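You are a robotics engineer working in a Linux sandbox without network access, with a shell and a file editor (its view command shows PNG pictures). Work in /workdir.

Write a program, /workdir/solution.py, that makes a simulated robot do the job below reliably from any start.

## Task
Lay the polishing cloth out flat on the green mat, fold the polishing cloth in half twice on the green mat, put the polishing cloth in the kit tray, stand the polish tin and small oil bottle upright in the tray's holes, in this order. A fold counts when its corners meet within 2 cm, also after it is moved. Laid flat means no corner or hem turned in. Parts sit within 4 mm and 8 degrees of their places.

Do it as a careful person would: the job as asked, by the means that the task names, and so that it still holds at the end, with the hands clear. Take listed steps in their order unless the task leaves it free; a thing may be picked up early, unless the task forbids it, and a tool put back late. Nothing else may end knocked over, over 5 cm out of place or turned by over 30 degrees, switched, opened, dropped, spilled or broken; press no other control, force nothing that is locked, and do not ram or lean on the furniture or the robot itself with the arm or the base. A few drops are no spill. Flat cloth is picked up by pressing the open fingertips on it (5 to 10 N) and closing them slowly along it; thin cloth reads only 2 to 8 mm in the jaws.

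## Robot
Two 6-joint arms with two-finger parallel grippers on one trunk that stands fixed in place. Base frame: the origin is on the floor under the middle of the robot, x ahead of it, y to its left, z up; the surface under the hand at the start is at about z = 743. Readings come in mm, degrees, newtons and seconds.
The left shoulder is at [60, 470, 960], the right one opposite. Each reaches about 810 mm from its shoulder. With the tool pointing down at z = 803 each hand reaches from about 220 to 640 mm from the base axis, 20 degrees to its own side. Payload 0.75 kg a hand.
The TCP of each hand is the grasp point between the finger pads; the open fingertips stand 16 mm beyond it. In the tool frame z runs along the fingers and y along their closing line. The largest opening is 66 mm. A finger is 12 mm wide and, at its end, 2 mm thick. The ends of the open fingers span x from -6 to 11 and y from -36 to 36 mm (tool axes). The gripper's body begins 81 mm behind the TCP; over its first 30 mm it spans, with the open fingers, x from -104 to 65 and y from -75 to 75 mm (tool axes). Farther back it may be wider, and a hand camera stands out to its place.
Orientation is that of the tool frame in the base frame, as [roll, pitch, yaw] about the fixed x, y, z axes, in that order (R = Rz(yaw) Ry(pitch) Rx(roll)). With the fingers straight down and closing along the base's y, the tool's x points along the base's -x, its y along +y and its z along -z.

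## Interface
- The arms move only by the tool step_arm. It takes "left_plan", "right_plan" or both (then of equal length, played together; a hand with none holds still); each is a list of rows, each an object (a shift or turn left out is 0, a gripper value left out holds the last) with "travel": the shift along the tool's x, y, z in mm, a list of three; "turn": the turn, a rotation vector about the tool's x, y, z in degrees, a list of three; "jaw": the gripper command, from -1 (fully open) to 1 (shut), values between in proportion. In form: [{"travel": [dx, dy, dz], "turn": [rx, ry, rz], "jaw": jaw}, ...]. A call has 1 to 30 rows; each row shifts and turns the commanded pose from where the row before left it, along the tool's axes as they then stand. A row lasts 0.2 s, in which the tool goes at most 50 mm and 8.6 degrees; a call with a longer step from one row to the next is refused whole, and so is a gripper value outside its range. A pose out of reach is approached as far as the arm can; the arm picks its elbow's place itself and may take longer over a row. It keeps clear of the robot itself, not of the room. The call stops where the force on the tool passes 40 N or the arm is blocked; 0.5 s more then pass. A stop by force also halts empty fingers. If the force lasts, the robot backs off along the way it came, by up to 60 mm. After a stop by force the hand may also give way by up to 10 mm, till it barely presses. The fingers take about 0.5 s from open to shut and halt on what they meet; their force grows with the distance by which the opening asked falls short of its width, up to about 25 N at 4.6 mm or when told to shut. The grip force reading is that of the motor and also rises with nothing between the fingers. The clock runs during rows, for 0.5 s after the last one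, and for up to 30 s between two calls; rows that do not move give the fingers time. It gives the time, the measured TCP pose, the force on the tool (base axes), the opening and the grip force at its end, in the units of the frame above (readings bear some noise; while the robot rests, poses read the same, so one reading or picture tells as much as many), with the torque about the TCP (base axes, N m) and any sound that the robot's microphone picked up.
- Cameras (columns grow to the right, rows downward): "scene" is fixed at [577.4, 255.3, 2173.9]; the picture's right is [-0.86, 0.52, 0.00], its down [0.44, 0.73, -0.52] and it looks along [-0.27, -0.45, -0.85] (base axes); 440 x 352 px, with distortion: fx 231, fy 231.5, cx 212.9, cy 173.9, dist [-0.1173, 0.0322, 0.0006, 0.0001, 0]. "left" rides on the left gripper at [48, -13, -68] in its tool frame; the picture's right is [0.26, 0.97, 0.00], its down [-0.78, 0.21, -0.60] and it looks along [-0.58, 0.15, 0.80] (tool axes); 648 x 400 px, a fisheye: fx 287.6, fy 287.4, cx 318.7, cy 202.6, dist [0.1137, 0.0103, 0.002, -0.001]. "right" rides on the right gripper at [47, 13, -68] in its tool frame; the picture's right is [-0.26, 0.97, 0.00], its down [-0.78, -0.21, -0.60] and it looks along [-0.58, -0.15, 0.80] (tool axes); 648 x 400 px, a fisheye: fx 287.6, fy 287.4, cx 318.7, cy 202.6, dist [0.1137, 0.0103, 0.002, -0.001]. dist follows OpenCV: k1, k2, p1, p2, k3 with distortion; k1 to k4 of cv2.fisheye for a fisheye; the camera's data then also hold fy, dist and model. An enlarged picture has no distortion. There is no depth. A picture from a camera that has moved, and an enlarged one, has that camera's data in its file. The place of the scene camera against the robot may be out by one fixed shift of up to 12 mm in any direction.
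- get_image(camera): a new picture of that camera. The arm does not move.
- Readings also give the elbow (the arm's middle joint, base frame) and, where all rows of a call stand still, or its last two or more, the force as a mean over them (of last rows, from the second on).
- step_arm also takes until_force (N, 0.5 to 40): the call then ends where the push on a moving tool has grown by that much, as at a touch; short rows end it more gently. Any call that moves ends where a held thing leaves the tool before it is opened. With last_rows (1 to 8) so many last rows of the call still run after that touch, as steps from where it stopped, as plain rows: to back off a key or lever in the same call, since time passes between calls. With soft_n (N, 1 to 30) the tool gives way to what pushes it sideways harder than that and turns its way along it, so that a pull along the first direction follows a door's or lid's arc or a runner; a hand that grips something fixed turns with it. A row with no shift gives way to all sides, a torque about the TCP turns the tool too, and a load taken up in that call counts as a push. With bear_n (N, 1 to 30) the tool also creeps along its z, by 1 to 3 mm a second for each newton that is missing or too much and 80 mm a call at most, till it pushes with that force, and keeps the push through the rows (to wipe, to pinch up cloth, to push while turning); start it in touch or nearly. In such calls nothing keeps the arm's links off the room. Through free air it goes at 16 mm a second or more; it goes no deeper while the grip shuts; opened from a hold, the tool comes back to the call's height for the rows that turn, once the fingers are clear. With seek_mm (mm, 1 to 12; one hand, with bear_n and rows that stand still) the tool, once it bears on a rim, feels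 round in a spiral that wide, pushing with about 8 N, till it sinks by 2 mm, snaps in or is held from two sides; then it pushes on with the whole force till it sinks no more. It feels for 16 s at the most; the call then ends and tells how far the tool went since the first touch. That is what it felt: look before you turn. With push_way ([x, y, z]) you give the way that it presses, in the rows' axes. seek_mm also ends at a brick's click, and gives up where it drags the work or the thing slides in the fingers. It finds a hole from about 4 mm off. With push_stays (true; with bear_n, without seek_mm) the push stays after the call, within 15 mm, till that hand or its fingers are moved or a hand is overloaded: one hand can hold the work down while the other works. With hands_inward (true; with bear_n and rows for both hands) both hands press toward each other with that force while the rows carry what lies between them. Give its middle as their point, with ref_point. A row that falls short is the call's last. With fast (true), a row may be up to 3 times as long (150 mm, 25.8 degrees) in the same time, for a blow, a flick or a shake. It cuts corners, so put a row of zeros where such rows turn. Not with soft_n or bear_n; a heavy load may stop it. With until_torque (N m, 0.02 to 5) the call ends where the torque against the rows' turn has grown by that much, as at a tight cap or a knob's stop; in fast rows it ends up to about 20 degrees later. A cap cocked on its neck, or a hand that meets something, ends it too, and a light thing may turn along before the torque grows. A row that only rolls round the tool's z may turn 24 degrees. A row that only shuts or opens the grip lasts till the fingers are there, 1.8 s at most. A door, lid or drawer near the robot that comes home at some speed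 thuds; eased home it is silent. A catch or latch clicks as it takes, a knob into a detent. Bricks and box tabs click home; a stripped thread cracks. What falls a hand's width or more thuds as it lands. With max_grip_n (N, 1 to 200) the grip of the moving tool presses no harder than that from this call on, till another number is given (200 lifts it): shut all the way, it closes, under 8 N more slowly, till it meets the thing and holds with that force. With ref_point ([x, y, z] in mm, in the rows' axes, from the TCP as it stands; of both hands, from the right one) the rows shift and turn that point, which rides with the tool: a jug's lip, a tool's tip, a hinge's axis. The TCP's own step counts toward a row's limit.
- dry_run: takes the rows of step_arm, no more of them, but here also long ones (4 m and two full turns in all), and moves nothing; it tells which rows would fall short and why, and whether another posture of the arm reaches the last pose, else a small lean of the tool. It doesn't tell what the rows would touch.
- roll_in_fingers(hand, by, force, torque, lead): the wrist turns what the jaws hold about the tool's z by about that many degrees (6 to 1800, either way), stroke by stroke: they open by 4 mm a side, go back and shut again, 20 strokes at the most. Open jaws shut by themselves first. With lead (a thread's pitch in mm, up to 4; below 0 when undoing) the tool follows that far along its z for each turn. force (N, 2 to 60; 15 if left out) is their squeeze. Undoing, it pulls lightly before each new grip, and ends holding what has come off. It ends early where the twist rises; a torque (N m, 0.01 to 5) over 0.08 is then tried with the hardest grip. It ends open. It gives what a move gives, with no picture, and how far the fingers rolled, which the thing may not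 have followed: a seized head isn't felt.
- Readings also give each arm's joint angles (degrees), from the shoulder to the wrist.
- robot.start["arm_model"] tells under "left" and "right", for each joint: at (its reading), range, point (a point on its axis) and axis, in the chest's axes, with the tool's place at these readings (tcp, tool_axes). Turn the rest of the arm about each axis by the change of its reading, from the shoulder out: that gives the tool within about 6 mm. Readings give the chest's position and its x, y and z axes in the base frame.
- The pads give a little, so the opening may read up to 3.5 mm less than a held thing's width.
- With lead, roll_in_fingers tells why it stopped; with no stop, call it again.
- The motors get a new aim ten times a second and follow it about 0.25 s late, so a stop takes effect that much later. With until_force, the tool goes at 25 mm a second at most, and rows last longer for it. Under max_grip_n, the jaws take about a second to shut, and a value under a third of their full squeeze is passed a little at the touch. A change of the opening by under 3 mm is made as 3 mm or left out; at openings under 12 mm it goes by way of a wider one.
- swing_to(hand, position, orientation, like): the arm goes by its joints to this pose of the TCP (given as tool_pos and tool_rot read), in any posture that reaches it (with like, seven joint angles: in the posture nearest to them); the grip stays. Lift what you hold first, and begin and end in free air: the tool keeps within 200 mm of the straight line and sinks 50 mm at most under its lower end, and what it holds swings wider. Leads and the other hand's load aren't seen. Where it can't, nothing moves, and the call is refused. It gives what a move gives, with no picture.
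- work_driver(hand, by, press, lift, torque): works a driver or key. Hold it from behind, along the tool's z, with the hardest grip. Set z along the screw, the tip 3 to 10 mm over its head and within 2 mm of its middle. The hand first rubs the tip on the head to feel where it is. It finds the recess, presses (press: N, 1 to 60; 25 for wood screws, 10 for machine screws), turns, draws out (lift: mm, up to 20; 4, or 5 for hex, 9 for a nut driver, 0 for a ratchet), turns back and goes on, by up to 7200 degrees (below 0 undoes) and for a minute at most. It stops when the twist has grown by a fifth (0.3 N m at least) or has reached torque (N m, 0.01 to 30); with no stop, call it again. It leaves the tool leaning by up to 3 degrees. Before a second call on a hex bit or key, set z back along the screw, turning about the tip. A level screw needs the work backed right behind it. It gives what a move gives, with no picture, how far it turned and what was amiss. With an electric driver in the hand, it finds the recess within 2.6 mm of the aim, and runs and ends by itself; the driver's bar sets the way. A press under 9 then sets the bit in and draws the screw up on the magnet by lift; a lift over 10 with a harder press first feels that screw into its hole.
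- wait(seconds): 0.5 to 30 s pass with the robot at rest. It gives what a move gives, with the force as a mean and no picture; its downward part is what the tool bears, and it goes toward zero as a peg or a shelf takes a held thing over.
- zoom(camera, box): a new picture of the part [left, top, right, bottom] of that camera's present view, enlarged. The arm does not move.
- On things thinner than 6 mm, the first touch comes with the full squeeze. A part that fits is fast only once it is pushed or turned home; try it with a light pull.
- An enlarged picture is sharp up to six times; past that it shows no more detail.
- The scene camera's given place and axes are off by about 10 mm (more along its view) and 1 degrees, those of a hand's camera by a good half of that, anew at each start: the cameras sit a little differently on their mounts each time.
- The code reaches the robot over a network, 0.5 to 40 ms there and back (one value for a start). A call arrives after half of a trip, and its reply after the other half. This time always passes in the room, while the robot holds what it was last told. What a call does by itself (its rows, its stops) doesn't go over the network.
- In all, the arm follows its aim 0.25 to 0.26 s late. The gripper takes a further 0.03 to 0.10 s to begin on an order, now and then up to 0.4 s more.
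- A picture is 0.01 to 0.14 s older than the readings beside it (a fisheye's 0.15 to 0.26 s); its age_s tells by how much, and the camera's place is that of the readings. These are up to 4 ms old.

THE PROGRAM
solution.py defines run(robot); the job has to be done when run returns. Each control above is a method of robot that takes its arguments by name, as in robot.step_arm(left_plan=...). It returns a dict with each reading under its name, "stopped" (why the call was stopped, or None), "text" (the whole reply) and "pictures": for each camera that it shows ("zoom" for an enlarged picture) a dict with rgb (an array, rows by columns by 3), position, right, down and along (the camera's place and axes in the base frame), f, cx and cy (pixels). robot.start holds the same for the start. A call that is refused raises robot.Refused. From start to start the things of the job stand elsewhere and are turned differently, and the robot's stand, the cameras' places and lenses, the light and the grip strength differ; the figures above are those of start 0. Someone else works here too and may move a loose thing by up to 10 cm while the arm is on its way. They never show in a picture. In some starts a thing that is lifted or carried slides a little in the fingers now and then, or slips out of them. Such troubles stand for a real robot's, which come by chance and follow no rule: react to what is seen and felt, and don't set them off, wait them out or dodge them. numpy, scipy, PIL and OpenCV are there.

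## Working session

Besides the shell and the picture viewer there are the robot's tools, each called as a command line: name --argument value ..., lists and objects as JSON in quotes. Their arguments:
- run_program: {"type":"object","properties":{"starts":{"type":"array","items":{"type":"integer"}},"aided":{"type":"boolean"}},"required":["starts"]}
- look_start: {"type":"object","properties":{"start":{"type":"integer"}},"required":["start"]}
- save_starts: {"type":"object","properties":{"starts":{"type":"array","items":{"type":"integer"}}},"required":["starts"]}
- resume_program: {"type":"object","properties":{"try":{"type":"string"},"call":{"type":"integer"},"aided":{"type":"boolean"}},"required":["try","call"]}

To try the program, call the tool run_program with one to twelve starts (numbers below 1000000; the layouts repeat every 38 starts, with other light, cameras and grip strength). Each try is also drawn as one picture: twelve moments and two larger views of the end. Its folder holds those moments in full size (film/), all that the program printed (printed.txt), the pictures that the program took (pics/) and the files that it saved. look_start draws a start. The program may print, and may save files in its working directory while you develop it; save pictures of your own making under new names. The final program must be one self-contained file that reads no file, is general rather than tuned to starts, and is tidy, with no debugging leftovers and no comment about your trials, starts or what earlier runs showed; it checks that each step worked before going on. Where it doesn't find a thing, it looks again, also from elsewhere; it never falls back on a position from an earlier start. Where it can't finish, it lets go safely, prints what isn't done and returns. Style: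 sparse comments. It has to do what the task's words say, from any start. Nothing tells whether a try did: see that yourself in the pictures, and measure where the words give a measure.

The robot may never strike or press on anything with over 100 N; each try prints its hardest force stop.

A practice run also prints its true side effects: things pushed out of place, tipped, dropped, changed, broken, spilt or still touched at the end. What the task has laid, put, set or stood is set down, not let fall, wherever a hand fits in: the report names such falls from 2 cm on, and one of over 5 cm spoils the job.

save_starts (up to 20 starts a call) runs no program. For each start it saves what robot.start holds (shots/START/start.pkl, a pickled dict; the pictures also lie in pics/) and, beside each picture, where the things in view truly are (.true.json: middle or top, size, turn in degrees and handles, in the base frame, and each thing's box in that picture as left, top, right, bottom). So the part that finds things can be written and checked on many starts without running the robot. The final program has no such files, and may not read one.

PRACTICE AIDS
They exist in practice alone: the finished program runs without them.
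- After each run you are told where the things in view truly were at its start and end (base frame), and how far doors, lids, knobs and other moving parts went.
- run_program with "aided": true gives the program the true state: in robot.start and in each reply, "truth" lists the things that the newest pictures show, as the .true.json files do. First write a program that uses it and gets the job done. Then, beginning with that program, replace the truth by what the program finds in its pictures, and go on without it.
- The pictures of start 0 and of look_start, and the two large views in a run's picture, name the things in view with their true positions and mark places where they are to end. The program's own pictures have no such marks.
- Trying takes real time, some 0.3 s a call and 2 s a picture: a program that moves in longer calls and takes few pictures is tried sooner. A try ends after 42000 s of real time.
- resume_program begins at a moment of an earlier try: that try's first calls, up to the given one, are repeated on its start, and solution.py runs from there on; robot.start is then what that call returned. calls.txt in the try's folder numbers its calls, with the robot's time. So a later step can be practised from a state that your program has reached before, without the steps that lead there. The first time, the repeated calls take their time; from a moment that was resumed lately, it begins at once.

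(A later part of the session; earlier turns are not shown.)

```bash
cd /workdir/dev; cat e36.py; cat hook.py; cat t107.py; cat off.py
```

```text
def mis(strip=False):
    C=SPY.truth(); C=C[:,:2] if strip else C; d=np.sort(norm(C[:,None]-C),1); return d[:,1].max() if strip else d.max()
def looks(rig,h,pts):
    rig.withdraw([OTHER[h]]); return [rig.inspect(h,pts,s) for s in (48,0)]
OLD=[(205, 180), (195, 160), (135, 125), (38, 30), (0, 11)]
@guarded
def run(robot):
    global SNAP
    SNAP=False
    rig=begin(robot); rig.calibrate(); K=KitWork(rig); K.locate(TIN,BOTTLE); K.locate_tray(); W=ClothWork(rig); W.TRIES=10; bite=HEM
    r=int(robot.start['left_tool_pos'][0]*10)
    for cycle in range(6):
      if SPY.n>800: break
      try:
        P=W.spread(bite); checkpoint(rig,'flat',P=P); bite=HEM
        v=r+cycle; f=W.folds; log('variant','A'+'gs'[v%2]+'no'[v//2%2])
        W.DESCENT=[ClothWork.DESCENT,OLD][v//2%2]
        if not W.attempt(W.fold,P,f[0]): continue
        P=W.survey(); bite=TOP_LAYER; checkpoint(rig,'strip',P=P); W.DESCENT=ClothWork.DESCENT
        if mis(True)>15 or not W.attempt(W.fold,P,f[1]._replace(bite=[TWO_LAYERS,Bite(15,42,0,6)][v%2])): continue
        P=W.survey(); m=W.side; h=HANDS[int(m<0)]
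        if mis()<50: looks(rig,h,W.extent)
        checkpoint(rig,'packet',P=P,tray=K.tray)
        if mis()<24 and W.attempt(W.pack,P,K.tray):
            well=apply(K.tray,WELL)
            P=Patch([ClothMap(looks(rig,'right',box_of(well,WELL_HALF))[1],well)]); checkpoint(rig,'packed',P=P,tray=K.tray)
            if SPY.n>760: break
            W.attempt(W.unpack,P,K.tray); bite=HEM
      except Failure as e: log('FAILURE',e)
    rig.withdraw()

# ======== development hooks (never part of the final program)
import pickle, time, os, sys, traceback
np.set_printoptions(precision=1,suppress=True,linewidth=200)
class Spy:
    def __init__(s,robot):
        s.r=robot; s.start=robot.start; s.Refused=robot.Refused; s.last=dict(robot.start); s.n=0; s.f=open('log.txt','w'); s.t0=time.time(); s.rig=None; s.mat=None
        os.makedirs('v',exist_ok=True); s.note_truth(robot.start)
    def note_truth(s,r):
        for t in r.get('truth',[]):
            if t['name']=='green mat': s.mat=np.array(t['top'])
            if t['name']=='kit tray' and 'top' in t and s.mat is None: s.mat=np.array(t['top'])+[79,385,-2]
    def __getattr__(s,name):
        def f(**k):
            try: r=getattr(s.r,name)(**k)
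            except s.Refused as e: s.log('STOP refused',name,e); raise
            s.n+=1; s.last.update(r); s.note_truth(r)
            if name in('get_image','zoom'): s.pic=list(r['pictures'].values())[0]
            if r.get('stopped'): s.log('STOP',name,r['stopped'][:60])
            if 'out of reach' in r.get('text',''): s.log('STOP short',r['text'].split('out of reach')[1][30:130])
            return r
        return f
    def log(s,*a): print('[%d t%.0f r%.0f]'%(s.n,s.last.get('clock',0),time.time()-s.t0),*a,file=s.f,flush=True)
    def truth(s,name='polishing cloth',key='own_corners'):
        for t in s.last.get('truth',[]):
            if t['name']==name and key in t:
                v=np.array(t[key]); return v-s.mat if v.ndim and v.shape[-1]==3 and key!='size' else v
SPY=None
def log(*a): SPY.log(*a)
def _dump(kind,hand,view):
    p={k:v for k,v in SPY.pic.items() if k!='rgb'}
    cv2.imwrite('v/%04d_%s.png'%(SPY.n,hand),view.rgb[...,::-1])
    pickle.dump(dict(p=p,pose=view.pose,cast=view.cast,hand=hand,kind=kind,truth=SPY.last.get('truth'),mat=SPY.mat,arms={h:(a.pose,a.gap,a.eye) for h,a in SPY.rig.arms.items()},stack=[f.name for f in traceback.extract_stack()[-7:-2]]),open('v/%04d_%s.pkl'%(SPY.n,hand),'wb'))
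_look,_zoom=Rig.look,Rig.zoom
def look_(self,hand,*a,**k):
    arm=self.arms[hand]; before=arm.pose@arm.eye; n=len(self.calibration.shots[hand]); tip=np.linalg.inv(arm.eye)
    v=_look(self,hand,*a,**k); _dump('look',hand,v)
    d=((v.pose-before)@tip)[:3,3]
    if VERB or norm(d)>3 and n>6: log('look',hand,'learnt' if len(self.calibration.shots[hand])>n else 'NOT learnt',d)
    return v
def zoom_(self,hand,*a,**k):
    v=_zoom(self,hand,*a,**k); _dump('zoom',hand,v); return v
Rig.look,Rig.zoom=look_,zoom_
VERB=False
def checkpoint(rig,tag,**extra):
    d={k:v for k,v in rig.__dict__.items() if k!='robot'}
    pickle.dump((d,SPY.n,SPY.mat,SPY.start,extra),open('ck_%d.pkl'%SPY.n,'wb')); log('CHECKPOINT',tag)
def begin(robot,ck=None):
    global SPY
    SPY=Spy(robot)
    if ck is None: rig=Rig(SPY); extra={}
    else:
        d,SPY.n,SPY.mat,SPY.start,extra=_Un(open('/workdir/runs/'+ck,'rb')).load()
        rig=Rig.__new__(Rig); rig.__dict__.update(d); rig.robot=SPY
        for a in rig.arms.values():
            if not hasattr(a,'posture'): a.posture=list(robot.start.get(a.hand+'_joint angles',SPY.start[a.hand+'_joint angles']))
            if not hasattr(a,'low'): a.low=np.maximum(a.limits[:,0]+4,[-120,-30,32,-100,14,-168]); a.high=np.minimum(a.limits[:,1]-2,[120,70,165,100,124,168])
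            if not hasattr(a,'bias'): a.bias=np.zeros(6); a.command=a.command-a.SAG*a.burden(a.goal); a.lead=np.sign(a.lead)
    SPY.rig=rig; SPY.extra=extra
    return rig
class _Un(pickle.Unpickler):
    def find_class(s,m,n): return globals()[n] if n in globals() and isinstance(globals()[n],type) and not m.startswith(('numpy','scipy')) else super().find_class(m,n)
import types as _t
_m=_t.ModuleType('devmod'); sys.modules['devmod']=_m
for _k,_v in list(globals().items()):
    if isinstance(_v,type) and _v.__module__==Rig.__module__ and _v is not Rig: _v.__module__='devmod'; setattr(_m,_k,_v)
Rig.__module__='devmod'; _m.Rig=Rig
def snap(tag='',c=(0,0,60),half=(270,270,80)):
    """scene zoom for my own eyes"""
    p=SPY.start['pictures']['scene']; T=SPY.rig.arms['left'].base@camera_frame(p)
    u=Lens(p).pixels(apply(np.linalg.inv(T),np.array(c)+np.array(list(itertools.product((-1,1),repeat=3)))*half))
    m=u.mean(0); u=m+(u-m)*.72
    r=SPY.zoom(camera='scene',box=[int(x) for x in (*np.maximum(u.min(0),0),*np.minimum(u.max(0),[440,352]))])
    os.makedirs('s',exist_ok=True); cv2.imwrite('s/%04d_%s.png'%(SPY.n,tag),r['pictures']['zoom']['rgb'][...,::-1])
    t=SPY.truth()
    log('snap',tag,None if t is None else t.astype(int).tolist(),SPY.truth(key='lies_open'),'gaps',[a.gap for a in SPY.rig.arms.values()])
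def true_things(rig):
    for t in SPY.start.get('truth',[]):
        if 'foot_top_z' in t and t['name'] in('polish tin','small oil bottle'): rig.things[t['name']]=((np.array(t['centre'])-SPY.mat)[:2],np.array(t['size'][:2])/2,t['foot_top_z'][1]-743)
    rig.things['tray']=(np.array([-40,-385.]),np.array([143,104.]),27)
def guarded(f):
    def run(robot):
        try: f(robot)
        except Exception as e:
            log(traceback.format_exc()); print('EXC',repr(e)[:200])
    return run
def traced(cls,name,fmt=None):
    f=getattr(cls,name)
    def g(self,*a,**k):
        r=f(self,*a,**k); log('fold' if name[:4]=='fold' else name,fmt(self,r,*a) if fmt else r); return r
    setattr(cls,name,g)
def gaps_(): return [a.gap for a in SPY.rig.arms.values()]
def yt(T): return T[:3,3].astype(int).tolist(),int(bearing(-T[:2,0])),int(np.degrees(np.arccos(-T[2,2])))
traced(ClothWork,'pinch',lambda s,r,P,*a:(r,gaps_(),[(h[0],*yt(T)) for h,T in P.items()],'W'+''.join(str(len(w)) for w in a[1].values())))
traced(ClothWork,'lay_out',lambda s,r,*a:(r,int(a[-1]),int(s.bar[4]),gaps_()))
traced(ClothWork,'trail')
traced(Rig,'jaws',lambda s,r,H,*a:[(h[0],(s.arms[h].pose-s.arms[h].target)[:3,3],s.arms[h].force.round(),s.arms[h].gap,SPY.last[h+'_grip_force']) for h in H])
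def ps(P): return 'u%.2f'%P.unevenness,P.sides.round(),'b',P.blunt.round(),'r%.0f s%.0f a%.2f k%.0f'%(P.ragged,P.stray,P.area/CLOTH**2,P.skew),(P.hemmed*100).round()
_send=Rig.send
def send_(self,joints,*a,**k):
    r=_send(self,joints,*a,**k)
    with open('send.pkl','ab') as f:
        for h in joints:
            m=self.arms[h]; pickle.dump(dict(n=SPY.n,h=h,cmd=m.command,q=m.joints,goal=m.goal,lead=m.lead,F=m.force,gap=m.gap,T=m.target,P=m.pose,stop=r,rows=np.array(joints[h]),by=[x.name for x in traceback.extract_stack()[-7:-1]]),f)
    return r
Rig.send=send_
_pi=Patch.__init__
def pi_(s,*a,**k): _pi(s,*a,**k); t=SPY.truth(); s.sheets[0].view.rgb.shape[:2]!=(400,648) and log('patch',*ps(s),None if t is None else t.astype(int).tolist(),SPY.truth(key='lies_open'))
Patch.__init__=pi_
_rel=ClothWork.release
def rel_(s,hands,*a,**k):
    if SNAP:
        for h in hands: s.rig.look(h,False)
    return _rel(s,hands,*a,**k)
ClothWork.release=rel_; SNAP=True
_feas=Rig.feasible
def feas_(s,poses,slack=0.0):
    ok=_feas(s,poses,slack)
    if slack and not np.all(ok):
        J={h:s.arms[h].solve(T) for h,T in poses.items()}; i=np.argmin(ok)
        log('INFEASIBLE rows',np.flatnonzero(~ok),'of',len(ok),'apart %.0f'%s.apart(J).min(),[(h,T[i,:3,3],J[h][i],'m%.0f r%.0f'%(s.arms[h].margin(T).min(),s.room(h,J[h]).min())) for h,T in poses.items()])
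    return ok
Rig.feasible=feas_
_cl=climb; QS=[0]
def climb(*a): r=_cl(*a); QS.append(round(float(r[1]),2)); return r
def tf(part):
    t=SPY.truth(part.name,'centre'); return None if t is None else (t-[0,0,part.height/2],SPY.truth(part.name,'tilt'))
traced(Part,'find',lambda s,r,*a:(s.name,r,QS[-1],tf(s)))
_ft=fit_tray
def fit_tray(*a): r=_ft(*a); log('tray',r[0][:2,3],'%.1f q%.2f'%(bearing(r[0][:2,0]),r[1])); return r
traced(Rig,'settle',lambda s,r,h,T,*a:(s.arms[h].pose-T)[:3,3])
traced(Rig,'seek',lambda s,r,h:(s.arms[h].pose[:3,3],SPY.last['text'][:300]))
for _n in('grasp','carry','set_down','insert'): traced(KitWork,_n,lambda s,r,h,*a:(h,r,s.arms[h].gap,s.arms[h].pose[:3,3],s.arms[h].force))
traced(KitWork,'seated')
[traced(ClothWork,n,lambda s,r,*a:bool(r)) for n in('fold',)]; traced(ClothWork,'find_edge',lambda s,r,h,g,*w:(h,r-g)); traced(ClothWork,'pack',lambda s,r,*a:r)
traced(ClothWork,'unpack'); traced(ClothWork,'stroke')
import glob
def run_no(): return max(int(os.path.basename(d)[:3]) for d in glob.glob('/workdir/runs/[0-9]*') if os.path.exists(d+'/film.png'))+1
def peek(rig,hand,point,yaw,slant,dist=200,half=45):
    arm=rig.arms[hand]; point=at(point,3)
    for dy in (0,10,-10,20,-20,30,-30):
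        for row in (90,60,120):
            T=rig.viewpoint(hand,point,dist,yaw+dy,slant,row)
            if rig.feasible({hand:T}) and T[2,3]>28:
                rig.swing({hand:T},{hand:FULL_GAP}); return rig.zoom(hand,rig.look(hand),np.vstack([ring_of(point,half,z) for z in(0,15)]))
    log('nopeek',yaw,slant)
_pause=Rig.pause
def pause_(s,t):
    _pause(s,t)
    if t==1.0 and 'truth' in SPY.start:
        SPY.get_image(camera='scene'); C=SPY.truth(); l,r=(a.pose[:3,3] for a in s.arms.values()); b=unit((l-r)[:2])
        if C is not None: C=C-(l+r)/2; log('hang',np.c_[C[:,:2]@-perp(b),C[:,:2]@b,C[:,2]].round().astype(int).tolist(),'dz %.0f'%(l-r)[2],gaps_())
Rig.pause=pause_
_fe=fit_end
def fit_end(S,m,o,*w):
    r=_fe(S,m,o,*w); T=SPY.truth()
    if T is not None: T=T[np.argsort(-T[:,:2]@o)[:2]]; log('fit_end',r[0]-m,'%.0f'%wrap(bearing(r[1])-bearing(o)),'true',T[:,:2].mean(0)-r[0],'%.1f'%(wrap(2*(bearing(T[0]-T[1])+90-bearing(r[1])))/2))
    return r
def rebuild(robot,s):
    global SPY
    SPY=Spy(robot); SPY.start=pickle.load(open('/workdir/shots/%d/start.pkl'%s,'rb')); rig=SPY.rig=Rig(SPY); SPY.get_image(camera='scene'); rig.pause(.5); rig.anchor(HANDS)
    c=rig.calibration; c.state[:2]=(-SPY.mat[:2]-c.STAND[:2])/300; c.assign(c.state); rig.calibrate(); K=KitWork(rig); K.locate(TIN,BOTTLE); K.locate_tray(); return rig
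_bo=ClothMap.border
def bo_(s,p,i,r):
    v=_bo(s,p,i,r)
    if r==40: log('shorts',None if v is None else round(3.5-v,1))
    return v
ClothMap.border=bo_
from t106 import *
R=[]
for f in sorted(sum([glob.glob('/workdir/runs/%s*/log.txt'%p) for p in sys.argv[1].split(',')],[])):
    run=f.split('/')[-2]; m=1 if rig_of(run).front[1]>0 else -1; S=sends(run)
    for c in cycles(f):
        if 'packet' not in c or 's' in c['var'] or len(c['hang'])<4: continue
        A,B=order(c['flat']); b=c['var'][:1]=='B'; i=int((m>0)!=b); L=[A[i],B[i],B[1-i],A[1-i]]; D=c['packet'][L]; t=0 if b else 20*m; E=(D[:,:2]-D[:,:2].mean(0))@heading(t)
        C=c['strip'][L][:,:2]; u=unit(C[2]-C[1]); t0=np.array([(C[0]-C[1])@u,(C[2]-C[3])@u]); o=''
        for H in c['hang'][-2:]: H=H[L]; r=np.hypot(H[:,0],H[:,2]); o+=' |'+fm([r[1]-r[0],r[2]-r[3]]-t0)
        h='right' if (m>0)!=b else 'left'; s=[s for s in S if c['ns']['strip']<s['n']<c['ns']['packet'] and 'scoop' in s['by'] and s['h']==h][-4:]; P=s[0]['P']; sg=np.sign(P[:2,1]@u)
        mid=(C[0]+C[3])/2; v=perp(u); v*=np.sign(v@(P[:2,3]-mid))
        R.append('%3d %s %-7s %4d'%(np.abs([E[1]-E[0],E[2]-E[3]]-t0).max(),c['var'][0],run.replace('start',''),c['ns']['strip'])+o+' |'+fm([E[1]-E[0],E[2]-E[3]]-t0)+'  off %3.0f %3.0f dep %2.0f roll %4.1f %4.1f z%4.1f Fz %3.0f %3.0f g%.1f x'%((P[:2,3]-mid)@u,(s[1]['P'][:2,3]-mid)@u,(P[:2,3]-mid)@v,57*P[2,1]*sg,57*s[1]['P'][2,1]*sg,P[2,3],s[0]['F'][2],s[1]['F'][2],s[3]['gap'])+fm([(C[1]-C[0])@v,(C[2]-C[3])@v]))
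print('\n'.join(sorted(R)))
import sys,glob,pickle,os,time
sys.path.insert(0,'/workdir'); sys.path.insert(0,'/workdir/dev')
from full import *
from mont import mont
np.set_printoptions(precision=2,suppress=True,linewidth=190)
def load(f):
    f=f[:-4]; d=pickle.load(open(f+'.pkl','rb')); p=dict(d['p']); p['rgb']=cv2.imread(f+'.png')[...,::-1].copy()
    v=View(p,d['pose'],d['cast']); v.meta=d; v.name=f.split('/')[-3].replace('start','')+'/'+f.split('/')[-1]; return v
def meta(f): return pickle.load(open(f[:-4]+'.pkl','rb'))
def files(pat,kind=None,fn=None):
    return [f for f in sorted(glob.glob('/workdir/runs/'+pat+'/v/*.pkl')) if (kind is None or meta(f)['kind']==kind) and (fn is None or fn in meta(f)['stack'])]
def truth(v,name='polishing cloth',key='own_corners'):
    for t in v.meta['truth'] or []:
        if t['name']==name and key in t:
            x=np.array(t[key]); return x-v.meta['mat'] if x.ndim and x.shape[-1]==3 else x
def line(im,v,a,b,col,n=60):
    for u in v.project(np.linspace(a,b,n)): cv2.circle(im,(int(u[0]),int(u[1])),1,col,-1)
def show(ims,cols,w,h,labels=None,name='a'): cv2.imwrite('/workdir/pics/%s.png'%name,mont(ims,cols,w,h,labels))
def sends(run):
    f=open('/workdir/runs/%s/send.pkl'%run,'rb'); o=[]
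    while 1:
        try: o.append(pickle.load(f))
        except EOFError: return o
import types,full
_m=types.ModuleType('devmod'); sys.modules['devmod']=_m; _m.__dict__.update(full.__dict__)
def rig_of(run,k=-1):
    f=sorted(glob.glob('/workdir/runs/%s/ck_*.pkl'%run),key=lambda f:int(f.split('_')[-1][:-4]))[k]
    r=Rig.__new__(Rig); r.__dict__.update(pickle.load(open(f,'rb'))[0])
    for a in r.arms.values():
        if not hasattr(a,'low'): a.low=np.maximum(a.limits[:,0]+4,[-120,-30,32,-100,14,-168]); a.high=np.minimum(a.limits[:,1]-2,[120,70,165,100,124,168])
    return r
def yt(T): return int(bearing(-T[:2,0])),int(np.degrees(np.arccos(-T[2,2])))
import json
def ideal(s):
    st=pickle.load(open('/workdir/shots/%d/start.pkl'%s,'rb')); rig=Rig(types.SimpleNamespace(start=st)); T={}
    for f in glob.glob('/workdir/shots/%d/pics/*.true.json'%s):
        for t in json.load(open(f))['things']: T.setdefault(t['name'],{}).update(t)
    if 'green mat' not in T: return None
    mat=np.array(T['green mat']['top']); rig.mat=mat
    for a in rig.arms.values(): a.base=frame(-mat); a.goal=a.solve(a.home)
    for n in('polish tin','small oil bottle'):
        if n in T: t=T[n]; rig.things[n]=((np.array(t['centre'])-mat)[:2],np.array(t['size'][:2])/2,t['foot_top_z'][1]-743)
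    rig.things['tray']=(np.array([-40,-385.]),np.array([155,116.]),27); return rig
```

```bash
cd /workdir; cat src/e_clothsight.py; cat dev/t93.py
```

```text
# ---------------------------------------------------------------- seeing the cloth

def hem_share(over_red, over_blue, cloth):
    """From 0 to 1, how far colours lie toward the hem's from any blend of the cloth's and the mat's."""
    if not cloth.any():
        return np.zeros_like(over_red)
    colours = unit(np.exp(-np.stack([over_red, np.zeros_like(over_red), over_blue], -1)))
    normal = unit(np.cross(np.median(colours[cloth], 0), np.exp(-np.insert(MAT_CHROMA, 1, 0))))
    return np.clip((colours @ normal.astype(np.float32) - 0.035) / 0.06, 0, 1)


class ClothMap:
    """A view laid onto the mat's plane at 1 mm a pixel, with the cloth and its hem marked."""

    HALF = 360
    LEVEL = 2.0

    def __init__(self, view, centre=(0, 0)):
        self.view = view
        self.origin = np.round(centre[:2]) - self.HALF
        places = np.moveaxis(np.mgrid[:2 * self.HALF, :2 * self.HALF], 0, -1) + self.origin
        pixels = view.project(np.dstack([places, np.full(places.shape[:2], self.LEVEL)])).astype(np.float32)
        layers = np.dstack([view.over_red, view.over_blue, view.light]).astype(np.float32)
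        over_red, over_blue, self.light = cv2.split(cv2.remap(layers, pixels, None, cv2.INTER_LINEAR))
        warm = (over_blue - over_red > 0.72) & (over_red < 0.1) & (self.light > 2.9)
        yellow = warm & (over_blue > 0.85) & (over_red > -0.35)
        wood = grow(shrink((over_blue + 0.8 * over_red < 0.43) & (over_red < -0.05), 3), 3)
        labels, count = ndimage.label(warm & ~wood & grow(yellow, 9))
        votes = np.bincount(labels[yellow], minlength=count + 1)
        self.cloth = (votes > max(150, 0.02 * votes.max()))[labels]
        self.bare = ~self.cloth & (self.light > 2.9) & ((over_red > 0.3) | (self.light > 4.3))
        self.area = self.cloth.sum()
        self.hem = hem_share(over_red, over_blue, self.cloth) * grow(self.cloth, 1)

    def sample(self, layer, points):
        index = np.moveaxis(np.asarray(points) - self.origin, -1, 0)
        return ndimage.map_coordinates(np.asarray(layer, np.float32), index, order=1)

    def points(self):
        return np.argwhere(self.cloth) + self.origin

    def outline(self):
        """The outline at 1 mm steps, anticlockwise, with its inward normals."""
        contours, _ = cv2.findContours(self.cloth.astype(np.uint8), cv2.RETR_EXTERNAL, cv2.CHAIN_APPROX_NONE)
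        ring = max(contours, key=cv2.contourArea)[:, 0, ::-1].astype(np.float32)
        ring = ring if cv2.contourArea(ring, True) > 0 else ring[::-1]
        ring = ndimage.gaussian_filter1d(ring, 1.2, axis=0, mode="wrap")
        run = np.r_[0, np.cumsum(norm(np.diff(ring, axis=0)))]
        ring = np.stack([np.interp(np.arange(run[-1]), run, c) for c in ring.T], 1) + self.origin
        return ring, perp(unit(np.roll(ring, -4, 0) - np.roll(ring, 4, 0)))

    def edges(self):
        """The points of the outline that have bare ground beside them, with their inward normals."""
        if self.area < 500:
            return np.zeros((2, 0, 2))
        ring, normals = self.outline()
        free = self.sample(self.bare, ring - 5 * normals) > 0.5
        return ring[free], normals[free]

    def border(self, point, inward, reach):
        """How far inward of a point the edge runs that faces this way near it; or None."""
        ring, normals = self.edges()
        depths = (ring - point) @ inward
        near = (np.abs((ring - point) @ perp(inward)) < 14) & (np.abs(depths) < reach) & (normals @ inward > 0.75)
        return np.median(depths[near]) if near.sum() > 8 else None

    def corner(self, guess, ways, reach):
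        """The corner near a guess whose hems run along these two ways; or None."""
        for span in (reach + 20, 24):
            offsets = [self.border(guess + span * other, way, reach) for way, other in (ways, ways[::-1])]
            if None in offsets:
                return None
            guess = guess + np.dot(offsets, ways)
        return guess


def fit_end(sheets, middle, onward, width):
    """The middle and the outward way of the cloth's lying end, found from rough ones."""
    ring, normals = (np.vstack(parts) for parts in zip(*(sheet.edges() for sheet in sheets)))
    run = np.arange(8, 60, 4)
    edges = [(cKDTree(ring[normals @ inward > 0.8]), np.stack(np.broadcast_arrays(*points), 1)) for side in (-1, 1)
             for inward, points in ((-onward, (0, side * (width / 2 - 1.4 * run))), (-side * perp(onward), (-run, side * width / 2)))]

    def score(ends, step):
        axes = np.stack([heading(ends[:, 2]), heading(ends[:, 2] + 90)], 1)
        misses = np.hstack([tree.query(ends[:, None, :2] + points @ axes)[0] for tree, points in edges])
        return np.exp(-(misses / (step + 4)) ** 2).mean(1)

    end, quality = climb(score, np.r_[middle, bearing(onward)], [1, 1, 60 / width], [16, 8, 4, 2, 1, 0.5])
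    if quality < 0.25:
        raise Failure("the cloth's other end was not seen")
    return end[:2], heading(end[2])


class Spots:
    """Places along a map's outline, graded by how likely a pinch there takes one hem alone."""

    PITCH = 4

    def __init__(self, sheet, other):
        self.sheet = sheet
        self.openness = min(sheet.area, other.area) / CLOTH ** 2
        ring, inward = sheet.outline()
        depths = np.arange(1, 5)[:, None, None]

        def nearby(values, size=13):
            return ndimage.uniform_filter1d(values.astype(float), size, mode="wrap")

        def angle(near, far):
            ahead, behind = (np.roll(ring, far * s, 0) - np.roll(ring, near * s, 0) for s in (-1, 1))
            return (bearing(behind) - bearing(ahead)) % 360

        hem = sheet.sample(sheet.hem, ring + depths * inward).max(0)
        bare = sheet.sample(sheet.bare, ring - (2 * depths + 4) * inward).mean(0)
        creases = np.clip(np.hypot(*np.gradient(blur(sheet.light, 1.0))) / 0.06 - 0.5, 0, 1)
        flaws = sheet.sample(np.where(sheet.cloth, np.maximum(sheet.hem, creases), 1),
                             ring + np.arange(8, 24, 2)[:, None, None] * inward).mean(0)
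        raised = cKDTree(other.outline()[0]).query(ring)[0]
        grade = nearby(hem) * nearby(bare) * np.exp(-3 * nearby(flaws) - ((angle(0, 12) - 178) / 50) ** 2)
        grade *= (0.25 + 0.75 * np.exp(-(nearby(raised) / 5) ** 2)) * (1 - nearby(other.sample(other.bare, ring + 5 * inward)))
        corner = nearby(hem, 41) * np.exp(-((angle(4, 18) - 88) / 30) ** 2)
        notch = np.clip((angle(2, 14) - 200) / 70, 0, 0.85)
        self.points, self.inward, self.hem, self.grade, self.corner, self.notch = (
            a[::self.PITCH] for a in (ring, inward, nearby(hem, 5), grade, corner, notch))

    def hold(self, index, sense):
        """A spot and the way inward; or the corner just behind it, and also the way along the hem."""
        point, inward = self.points[index], self.inward[index]
        ways = np.array([inward, -sense * perp(inward)])
        behind = self.corner.take(index - sense * np.arange(13), mode="wrap")
        beside = self.grade.take(index - sense * (np.argmax(behind) - 7), mode="wrap")
        cornered = behind.max() > 0.4 and beside > 0.5 * self.grade[index]
        corner = self.sheet.corner(point - np.argmax(behind) * self.PITCH * ways[1], ways, 10) if cornered else None
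        return (point, ways[:1]) if corner is None else (corner, ways)

    def runs(self):
        """Pairs of spots that may share a hem: their indices, their distance along it, and their worth."""
        count = len(self.points)
        first = np.arange(count)[:, None]
        steps = np.arange(min(count // 2, 380 // self.PITCH))
        last = (first + steps) % count
        hem = np.cumsum(self.hem[last], 1) / (steps + 1)
        breaks = np.roll(np.maximum.accumulate(np.maximum(self.corner, self.notch)[last] * (steps > 2), 1), 2, 1)
        length = np.broadcast_to(steps * self.PITCH, last.shape)
        worth = np.interp(length, [90, 200, 245, 270, 310, 380], [0, 0.6, 0.8, 1, 1, 0.6])
        worth *= np.abs(hem) ** 1.5 * (1 - breaks) * np.sqrt(np.abs(self.grade[first] * self.grade[last]))
        worth *= np.minimum(norm(self.points[last] - self.points[first]) / (length + 1), 1) ** (14 * max(self.openness - 0.27, 0))
        return np.broadcast_to(first, last.shape).ravel(), last.ravel(), length.ravel(), worth.ravel()


class Patch:
    """The cloth as a four-sided patch, from maps that share their origin."""

    def __init__(self, sheets):
        whole = copy.copy(sheets[0])
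        whole.cloth = np.any([sheet.cloth for sheet in sheets], 0)
        whole.cloth &= ~np.any([shrink(sheet.bare, 1) for sheet in sheets], 0)
        whole.hem = np.max([sheet.hem for sheet in sheets], 0)
        ring, inward = whole.outline()
        box = cv2.boxPoints(cv2.minAreaRect(ring.astype(np.float32)))
        self.corners = box[np.argsort(bearing(box - box.mean(0)))].astype(float)
        for _ in range(2):
            nearest = np.argmin(self.depths(ring), 1)
            if np.bincount(nearest, minlength=4).min() > 20:
                lines = np.array([cv2.fitLine(ring[nearest == side].astype(np.float32), cv2.DIST_L1, 0, 0.01, 0.01)[:, 0]
                                  for side in range(4)], float)
                lines = np.c_[perp(lines[:, :2]), -(perp(lines[:, :2]) * lines[:, 2:]).sum(1)]
                meets = np.cross(np.roll(lines, 1, 0), lines)
                if np.abs(meets[:, 2]).min() > 0.7:
                    self.corners = meets[:, :2] / meets[:, 2:]
        self.sheets = sheets
        self.ring = ring
        self.centre = self.corners.mean(0)
        self.middles = (np.roll(self.corners, -1, 0) + self.corners) / 2
        self.middles += np.diag(self.depths(ring[cKDTree(ring).query(self.middles)[1]]))[:, None] * self.inward
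        self.sides = norm(np.roll(self.corners, -1, 0) - self.corners)
        self.skew = np.subtract(*norm(self.corners[:2] - self.corners[2:]))
        self.area = whole.cloth.sum()
        tips = np.array([self.depths(ring[near])[:, [k, k - 1]] for k, near in enumerate(cKDTree(ring).query(self.corners, 56)[1])])
        self.blunt = (tips.sum(2).min(1) - tips.min(1).sum(1)) / np.sqrt(2)
        self.ragged = np.abs(self.depths(ring).min(1)).max()
        hem = whole.sample(whole.hem, ring + np.arange(0, 6)[:, None, None] * inward).max(0) > 0.4
        self.hemmed = np.bincount(nearest, hem, 4) / (np.bincount(nearest, minlength=4) + 1e-9)
        strays = np.sort(self.depths(np.argwhere(whole.cloth & (whole.hem > 0.7)) + whole.origin).min(1))
        self.stray = strays[-15] if len(strays) > 15 else 0.0

    @property
    def inward(self):
        return perp(unit(np.roll(self.corners, -1, 0) - self.corners))

    def hem_ends(self, way):
        """For each hand, its corner of the side that faces this way, and the ways inward and along the side."""
        side = np.argmin(self.inward @ way)
        corners = dict(zip(HANDS, sorted(self.corners[[side, side - 3]], key=lambda corner: -corner[1])))
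        return corners, {hand: np.array([self.inward[side], unit(corners[OTHER[hand]] - corners[hand])]) for hand in HANDS}

    def depths(self, points):
        """How far inside each of the sides the points lie."""
        return ((points[:, None] - self.corners) * self.inward).sum(-1)

    @property
    def unevenness(self):
        """Below 1 if the cloth lies open with no corner or hem turned in."""
        return max((CLOTH - self.sides.min()) / 14, self.blunt.max() / 6.5, self.ragged / 14,
                   (1 - self.hemmed.min()) / 0.12, self.stray / 13)
from t91 import *
def field(s):
    labels,_=ndimage.label(shrink(s.cloth&(s.hem<.5),1)); return grow(labels==np.argmax(np.bincount(labels[labels>0])),1)
def patches(runs,kind):
    for r in runs.split(','):
        for run,k,n,C,G,c in pickle.load(open('/tmp/cases_%s.pkl'%r,'rb')):
            if k==kind: yield run[:4]+run[9:]+'/%d'%n,C,Patch([ClothMap(load(g),c) for g in G])
if __name__=='__main__':
  ims=[];lab=[]
  for name,C,P in itertools.islice(patches(sys.argv[1],sys.argv[2]),*eval(sys.argv[3])):
    ks=sorted({np.argmin(norm(P.corners-c[:2])) for c in C})
    for k in ks:
        for s in P.sheets:
            c=P.corners[k]+12*(P.inward[k]+P.inward[k-1]); im=rect(s.view,c,30,4,2); F=field(s); pts=np.argwhere(F&~shrink(F,1))+s.origin
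            for p in pts: u=(c+30-p)*4; cv2.circle(im,(int(u[1]),int(u[0])),1,(255,0,0),-1)
            for p in s.view.ground(s.view.project(C),2): u=(c[:2]+30-p[:2])*4; cv2.circle(im,(int(u[1]),int(u[0])),3,(255,0,255),-1)
            ims.append(im); lab.append(name)
  show(ims,8,190,190,lab)
```

```bash
cd /workdir/dev; cat t106.py; python t107.py 109,114 2>&1 | tail -45
```

```text
# hanging folds: per cycle, skew, gaps, hang offsets, strip offsets, packet stagger
from off import *
import re,ast
def cycles(f):
    out=[]; last=None; c=None
    for l in open(f):
        m=re.match(r'\[(\d+) t\d+ r\d+\] (\w+) ?(.*)',l)
        if not m: continue
        n,k,r=m.groups(); T=re.search(r'\[\[.*\]\]',r)
        if k=='patch' and T: last=np.array(ast.literal_eval(T[0]),float)
        if k=='CHECKPOINT' and r.strip()=='flat': c=dict(flat=last,n=int(n),hang=[],gaps=[],var='',ns={},open=True); out.append(c); continue
        if c is None: continue
        if k=='variant': c['var']=r
        if k=='CHECKPOINT': c[r.strip()]=last; c['ns'][r.strip()]=int(n)
        if k=='hang': c['hang'].append(np.array(ast.literal_eval(T[0]),float)); c['gaps'].append(ast.literal_eval(re.findall(r'\[[\d., ]+\]',r)[-1]))
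    return out
def fm(v): return ' '.join('%3d'%round(x) for x in v)
def order(C0):
    far=np.argsort(C0[:,0])[2:]; near=np.argsort(C0[:,0])[:2]
    return far[np.argsort(-C0[far,1])],near[np.argsort(-C0[near,1])]
if __name__=='__main__':
  R=[]
  for f in sorted(sum([glob.glob('/workdir/runs/%s*/log.txt'%p) for p in sys.argv[1].split(',')],[])):
    run=f.split('/')[-2]; m=1 if rig_of(run).front[1]>0 else -1
    for c in cycles(f):
        C0=c['flat']; A,B=order(C0); s='%s %-8s %4d m%+d k%3.0f '%(c['var'],run.replace('start',''),c['n'],m,norm(C0[A[0]]-C0[B[1]])-norm(C0[A[1]]-C0[B[0]]))
        if len(c['hang'])>1: H=c['hang'][0]; s+='g%.1f %.1f h'%tuple(c['gaps'][0])+fm(H[B,2]-H[A,2])
        if 'strip' in c:
            C=c['strip']; u=unit((C[B[0]]-C[B[1]])[:2]); d=C[A]-C[B]; s+=' |x'+fm(-d[:,:2]@perp(u))+' y'+fm(d[:,:2]@u)+' z'+fm(d[:,2])+' S%3.0f'%norm(d).max()
        if 'packet' in c:
            C=c['packet']; b=c['var'][:1]=='B'; i=int((m>0)!=b); L=[A[i],B[i],B[1-i],A[1-i]]; D=C[L]; t=0 if b else 20*m; E=D[:,:2]-D[:,:2].mean(0)
            s+=' |g%.1f %.1f '%tuple(c['gaps'][-1])+fm(E@heading(t))+' :'+fm(E@heading(t+90)*(m if b else -m))+' :'+fm(D[:,2])+' M%3.0f'%norm(D[:,None]-D).max()
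            if 'packed' in c: D=c['packed'][L]; s+=' |'+fm(D[:,1]-D[:,1].mean())+' T%3.0f'%norm(D[:,None]-D).max()
        R.append(s)
  print('\n'.join(sorted(R)))
  3 A 114_32   496 | -3   5 | -4   8 |  3   4  off   1   3 dep  7 roll -0.2 -0.1 z 3.2 Fz  10  10 g4.8 x  3   2
  5 B 109_21   608 |  2   4 |  1   6 |  6   3  off  -2  -2 dep 16 roll  0.4  0.6 z 7.5 Fz   8   7 g5.5 x  4  -1
  6 A 114_5    376 |  3   6 |  3   8 |  6   3  off   3   5 dep  5 roll  0.3  0.2 z 4.2 Fz   6  -2 g5.7 x  2   2
  7 A 109_10   624 |  1  10 |  1  10 |  8   2  off  -3  -1 dep  3 roll -0.1 -0.0 z 4.1 Fz  11  10 g5.2 x  1   2
  7 A 109_7    378 |  1   4 |  2   5 |  8   3  off  -3   1 dep  4 roll -0.3  0.2 z 3.1 Fz  10   2 g6.1 x -1   3
  8 A 109_20   157 |  8  10 |  6  11 |  8   6  off  -4  -3 dep  5 roll -0.1 -0.1 z 2.6 Fz  11   9 g6.6 x  2  -1
  8 A 114_36   400 |  0  13 |  1  14 | -1   9  off  -3  -1 dep  6 roll -0.0 -0.0 z 3.1 Fz  10   1 g5.7 x  1   1
  8 A 114_36  1190 |  6   2 |  8   3 |  9   1  off  -2  -2 dep  7 roll -0.2 -0.3 z 2.3 Fz   9  10 g7.7 x  3   1
  8 B 109_25   303 |  3  11 |  3  12 |  9   9  off   1   2 dep 14 roll  0.6  0.7 z 7.9 Fz   7   7 g5.2 x  5   1
  8 B 109_28   219 |  2   4 |  2   4 |  8   3  off   2   4 dep 16 roll  0.4  0.7 z 8.0 Fz   9   8 g5.2 x  2  -3
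 11 A 109_21   416 |  5   4 |  6  10 | 11  -3  off   1   1 dep  5 roll -0.0 -0.1 z 4.2 Fz  12  11 g5.4 x  0   3
 14 A 109_0    485 |  0   1 |  0   2 | 14   0  off  -6  -4 dep  1 roll  0.0  0.1 z 4.1 Fz   8   8 g5.7 x  4   0
 14 A 114_8    353 | -1  13 |  0  15 |  6  14  off  -1  -1 dep  5 roll  0.1 -0.3 z 4.0 Fz  10   9 g5.8 x  2   7
 15 B 109_6    648 |  5   7 |  6   9 | 15  15  off  -4  -3 dep 15 roll  0.4  0.6 z 7.9 Fz   9   8 g4.0 x  2   0
 16 A 109_7    722 |  6  25 | -1   7 | 10 -17  off  -1   1 dep  3 roll -0.2  0.1 z 3.3 Fz  11  10 g7.2 x  0  -3
 16 A 114_11   188 | 14   4 | 13   5 | 17   4  off  -3  -3 dep  5 roll  0.1  0.2 z 3.5 Fz  10  10 g5.3 x  0  -1
 17 A 114_11   879 | 11  -1 | 12   0 | 17   5  off  -5  -3 dep  4 roll -0.1 -0.1 z 4.3 Fz   8   8 g5.3 x  2   2
 18 B 109_20   541 |  4  17 |  4  20 | 18  14  off   3   3 dep 15 roll  0.4  0.5 z 8.1 Fz   8   7 g5.5 x  1  -1
 19 A 109_2    211 |  9   6 |  7   9 | 20  -1  off  -2  -2 dep  7 roll -0.2 -0.1 z 2.5 Fz   8   9 g5.0 x  2   2
 19 A 114_14   767 |  0  17 | -1  19 |  3  19  off   6   6 dep  7 roll  0.1  0.2 z 3.3 Fz   9   9 g4.8 x  2  -5
 20 B 109_21   208 | 13   0 | 13   1 | 20  -1  off  -2  -1 dep 16 roll  0.3  0.5 z 7.3 Fz   9   8 g5.5 x  1   2
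 21 A 109_25   773 |  8   2 | 10   5 | 21   3  off  -5  -4 dep  5 roll  0.2  0.2 z 3.3 Fz  10  10 g5.5 x  0   6
 21 B 109_7    163 | 15  12 | 13  16 | 21  10  off   2   2 dep 15 roll  0.6  0.5 z 8.5 Fz   6   7 g5.3 x  1  -2
 23 A 109_6    320 |  9   8 |  7   9 | 23   7  off  -7  -7 dep  7 roll  0.1 -0.2 z 2.4 Fz  10   2 g5.6 x 10   1
 24 A 109_10   204 |  0  29 |  0  31 |  5  25  off   0   2 dep  5 roll  0.0  0.2 z 3.7 Fz  10  -0 g4.6 x  3  -3
 24 A 114_13   418 | 20   3 | 20   4 | 25   3  off   0   0 dep  3 roll  0.1 -0.0 z 3.4 Fz  11   9 g5.4 x  3 -10
 24 A 114_5    772 | 15   0 | 15   0 | 25   0  off  -0  -0 dep  5 roll  0.3  0.3 z 3.7 Fz  11   0 g5.6 x  5   1
 26 B 109_1    756 |  4   9 | 22  23 | 19  27  off   1   2 dep 15 roll  0.2  0.4 z 7.3 Fz   9   9 g5.0 x  7   2
 29 A 114_8    978 | 18   4 | 15   1 | 29   2  off  -1   1 dep  5 roll  0.4  1.0 z 4.1 Fz  10  -2 g3.8 x  5   1
 51 A 109_2    682 | 54  52 | 51  46 |  4  51  off  -1  -0 dep  3 roll  0.0 -0.1 z 3.2 Fz  11   9 g7.7 x  3  -3
```

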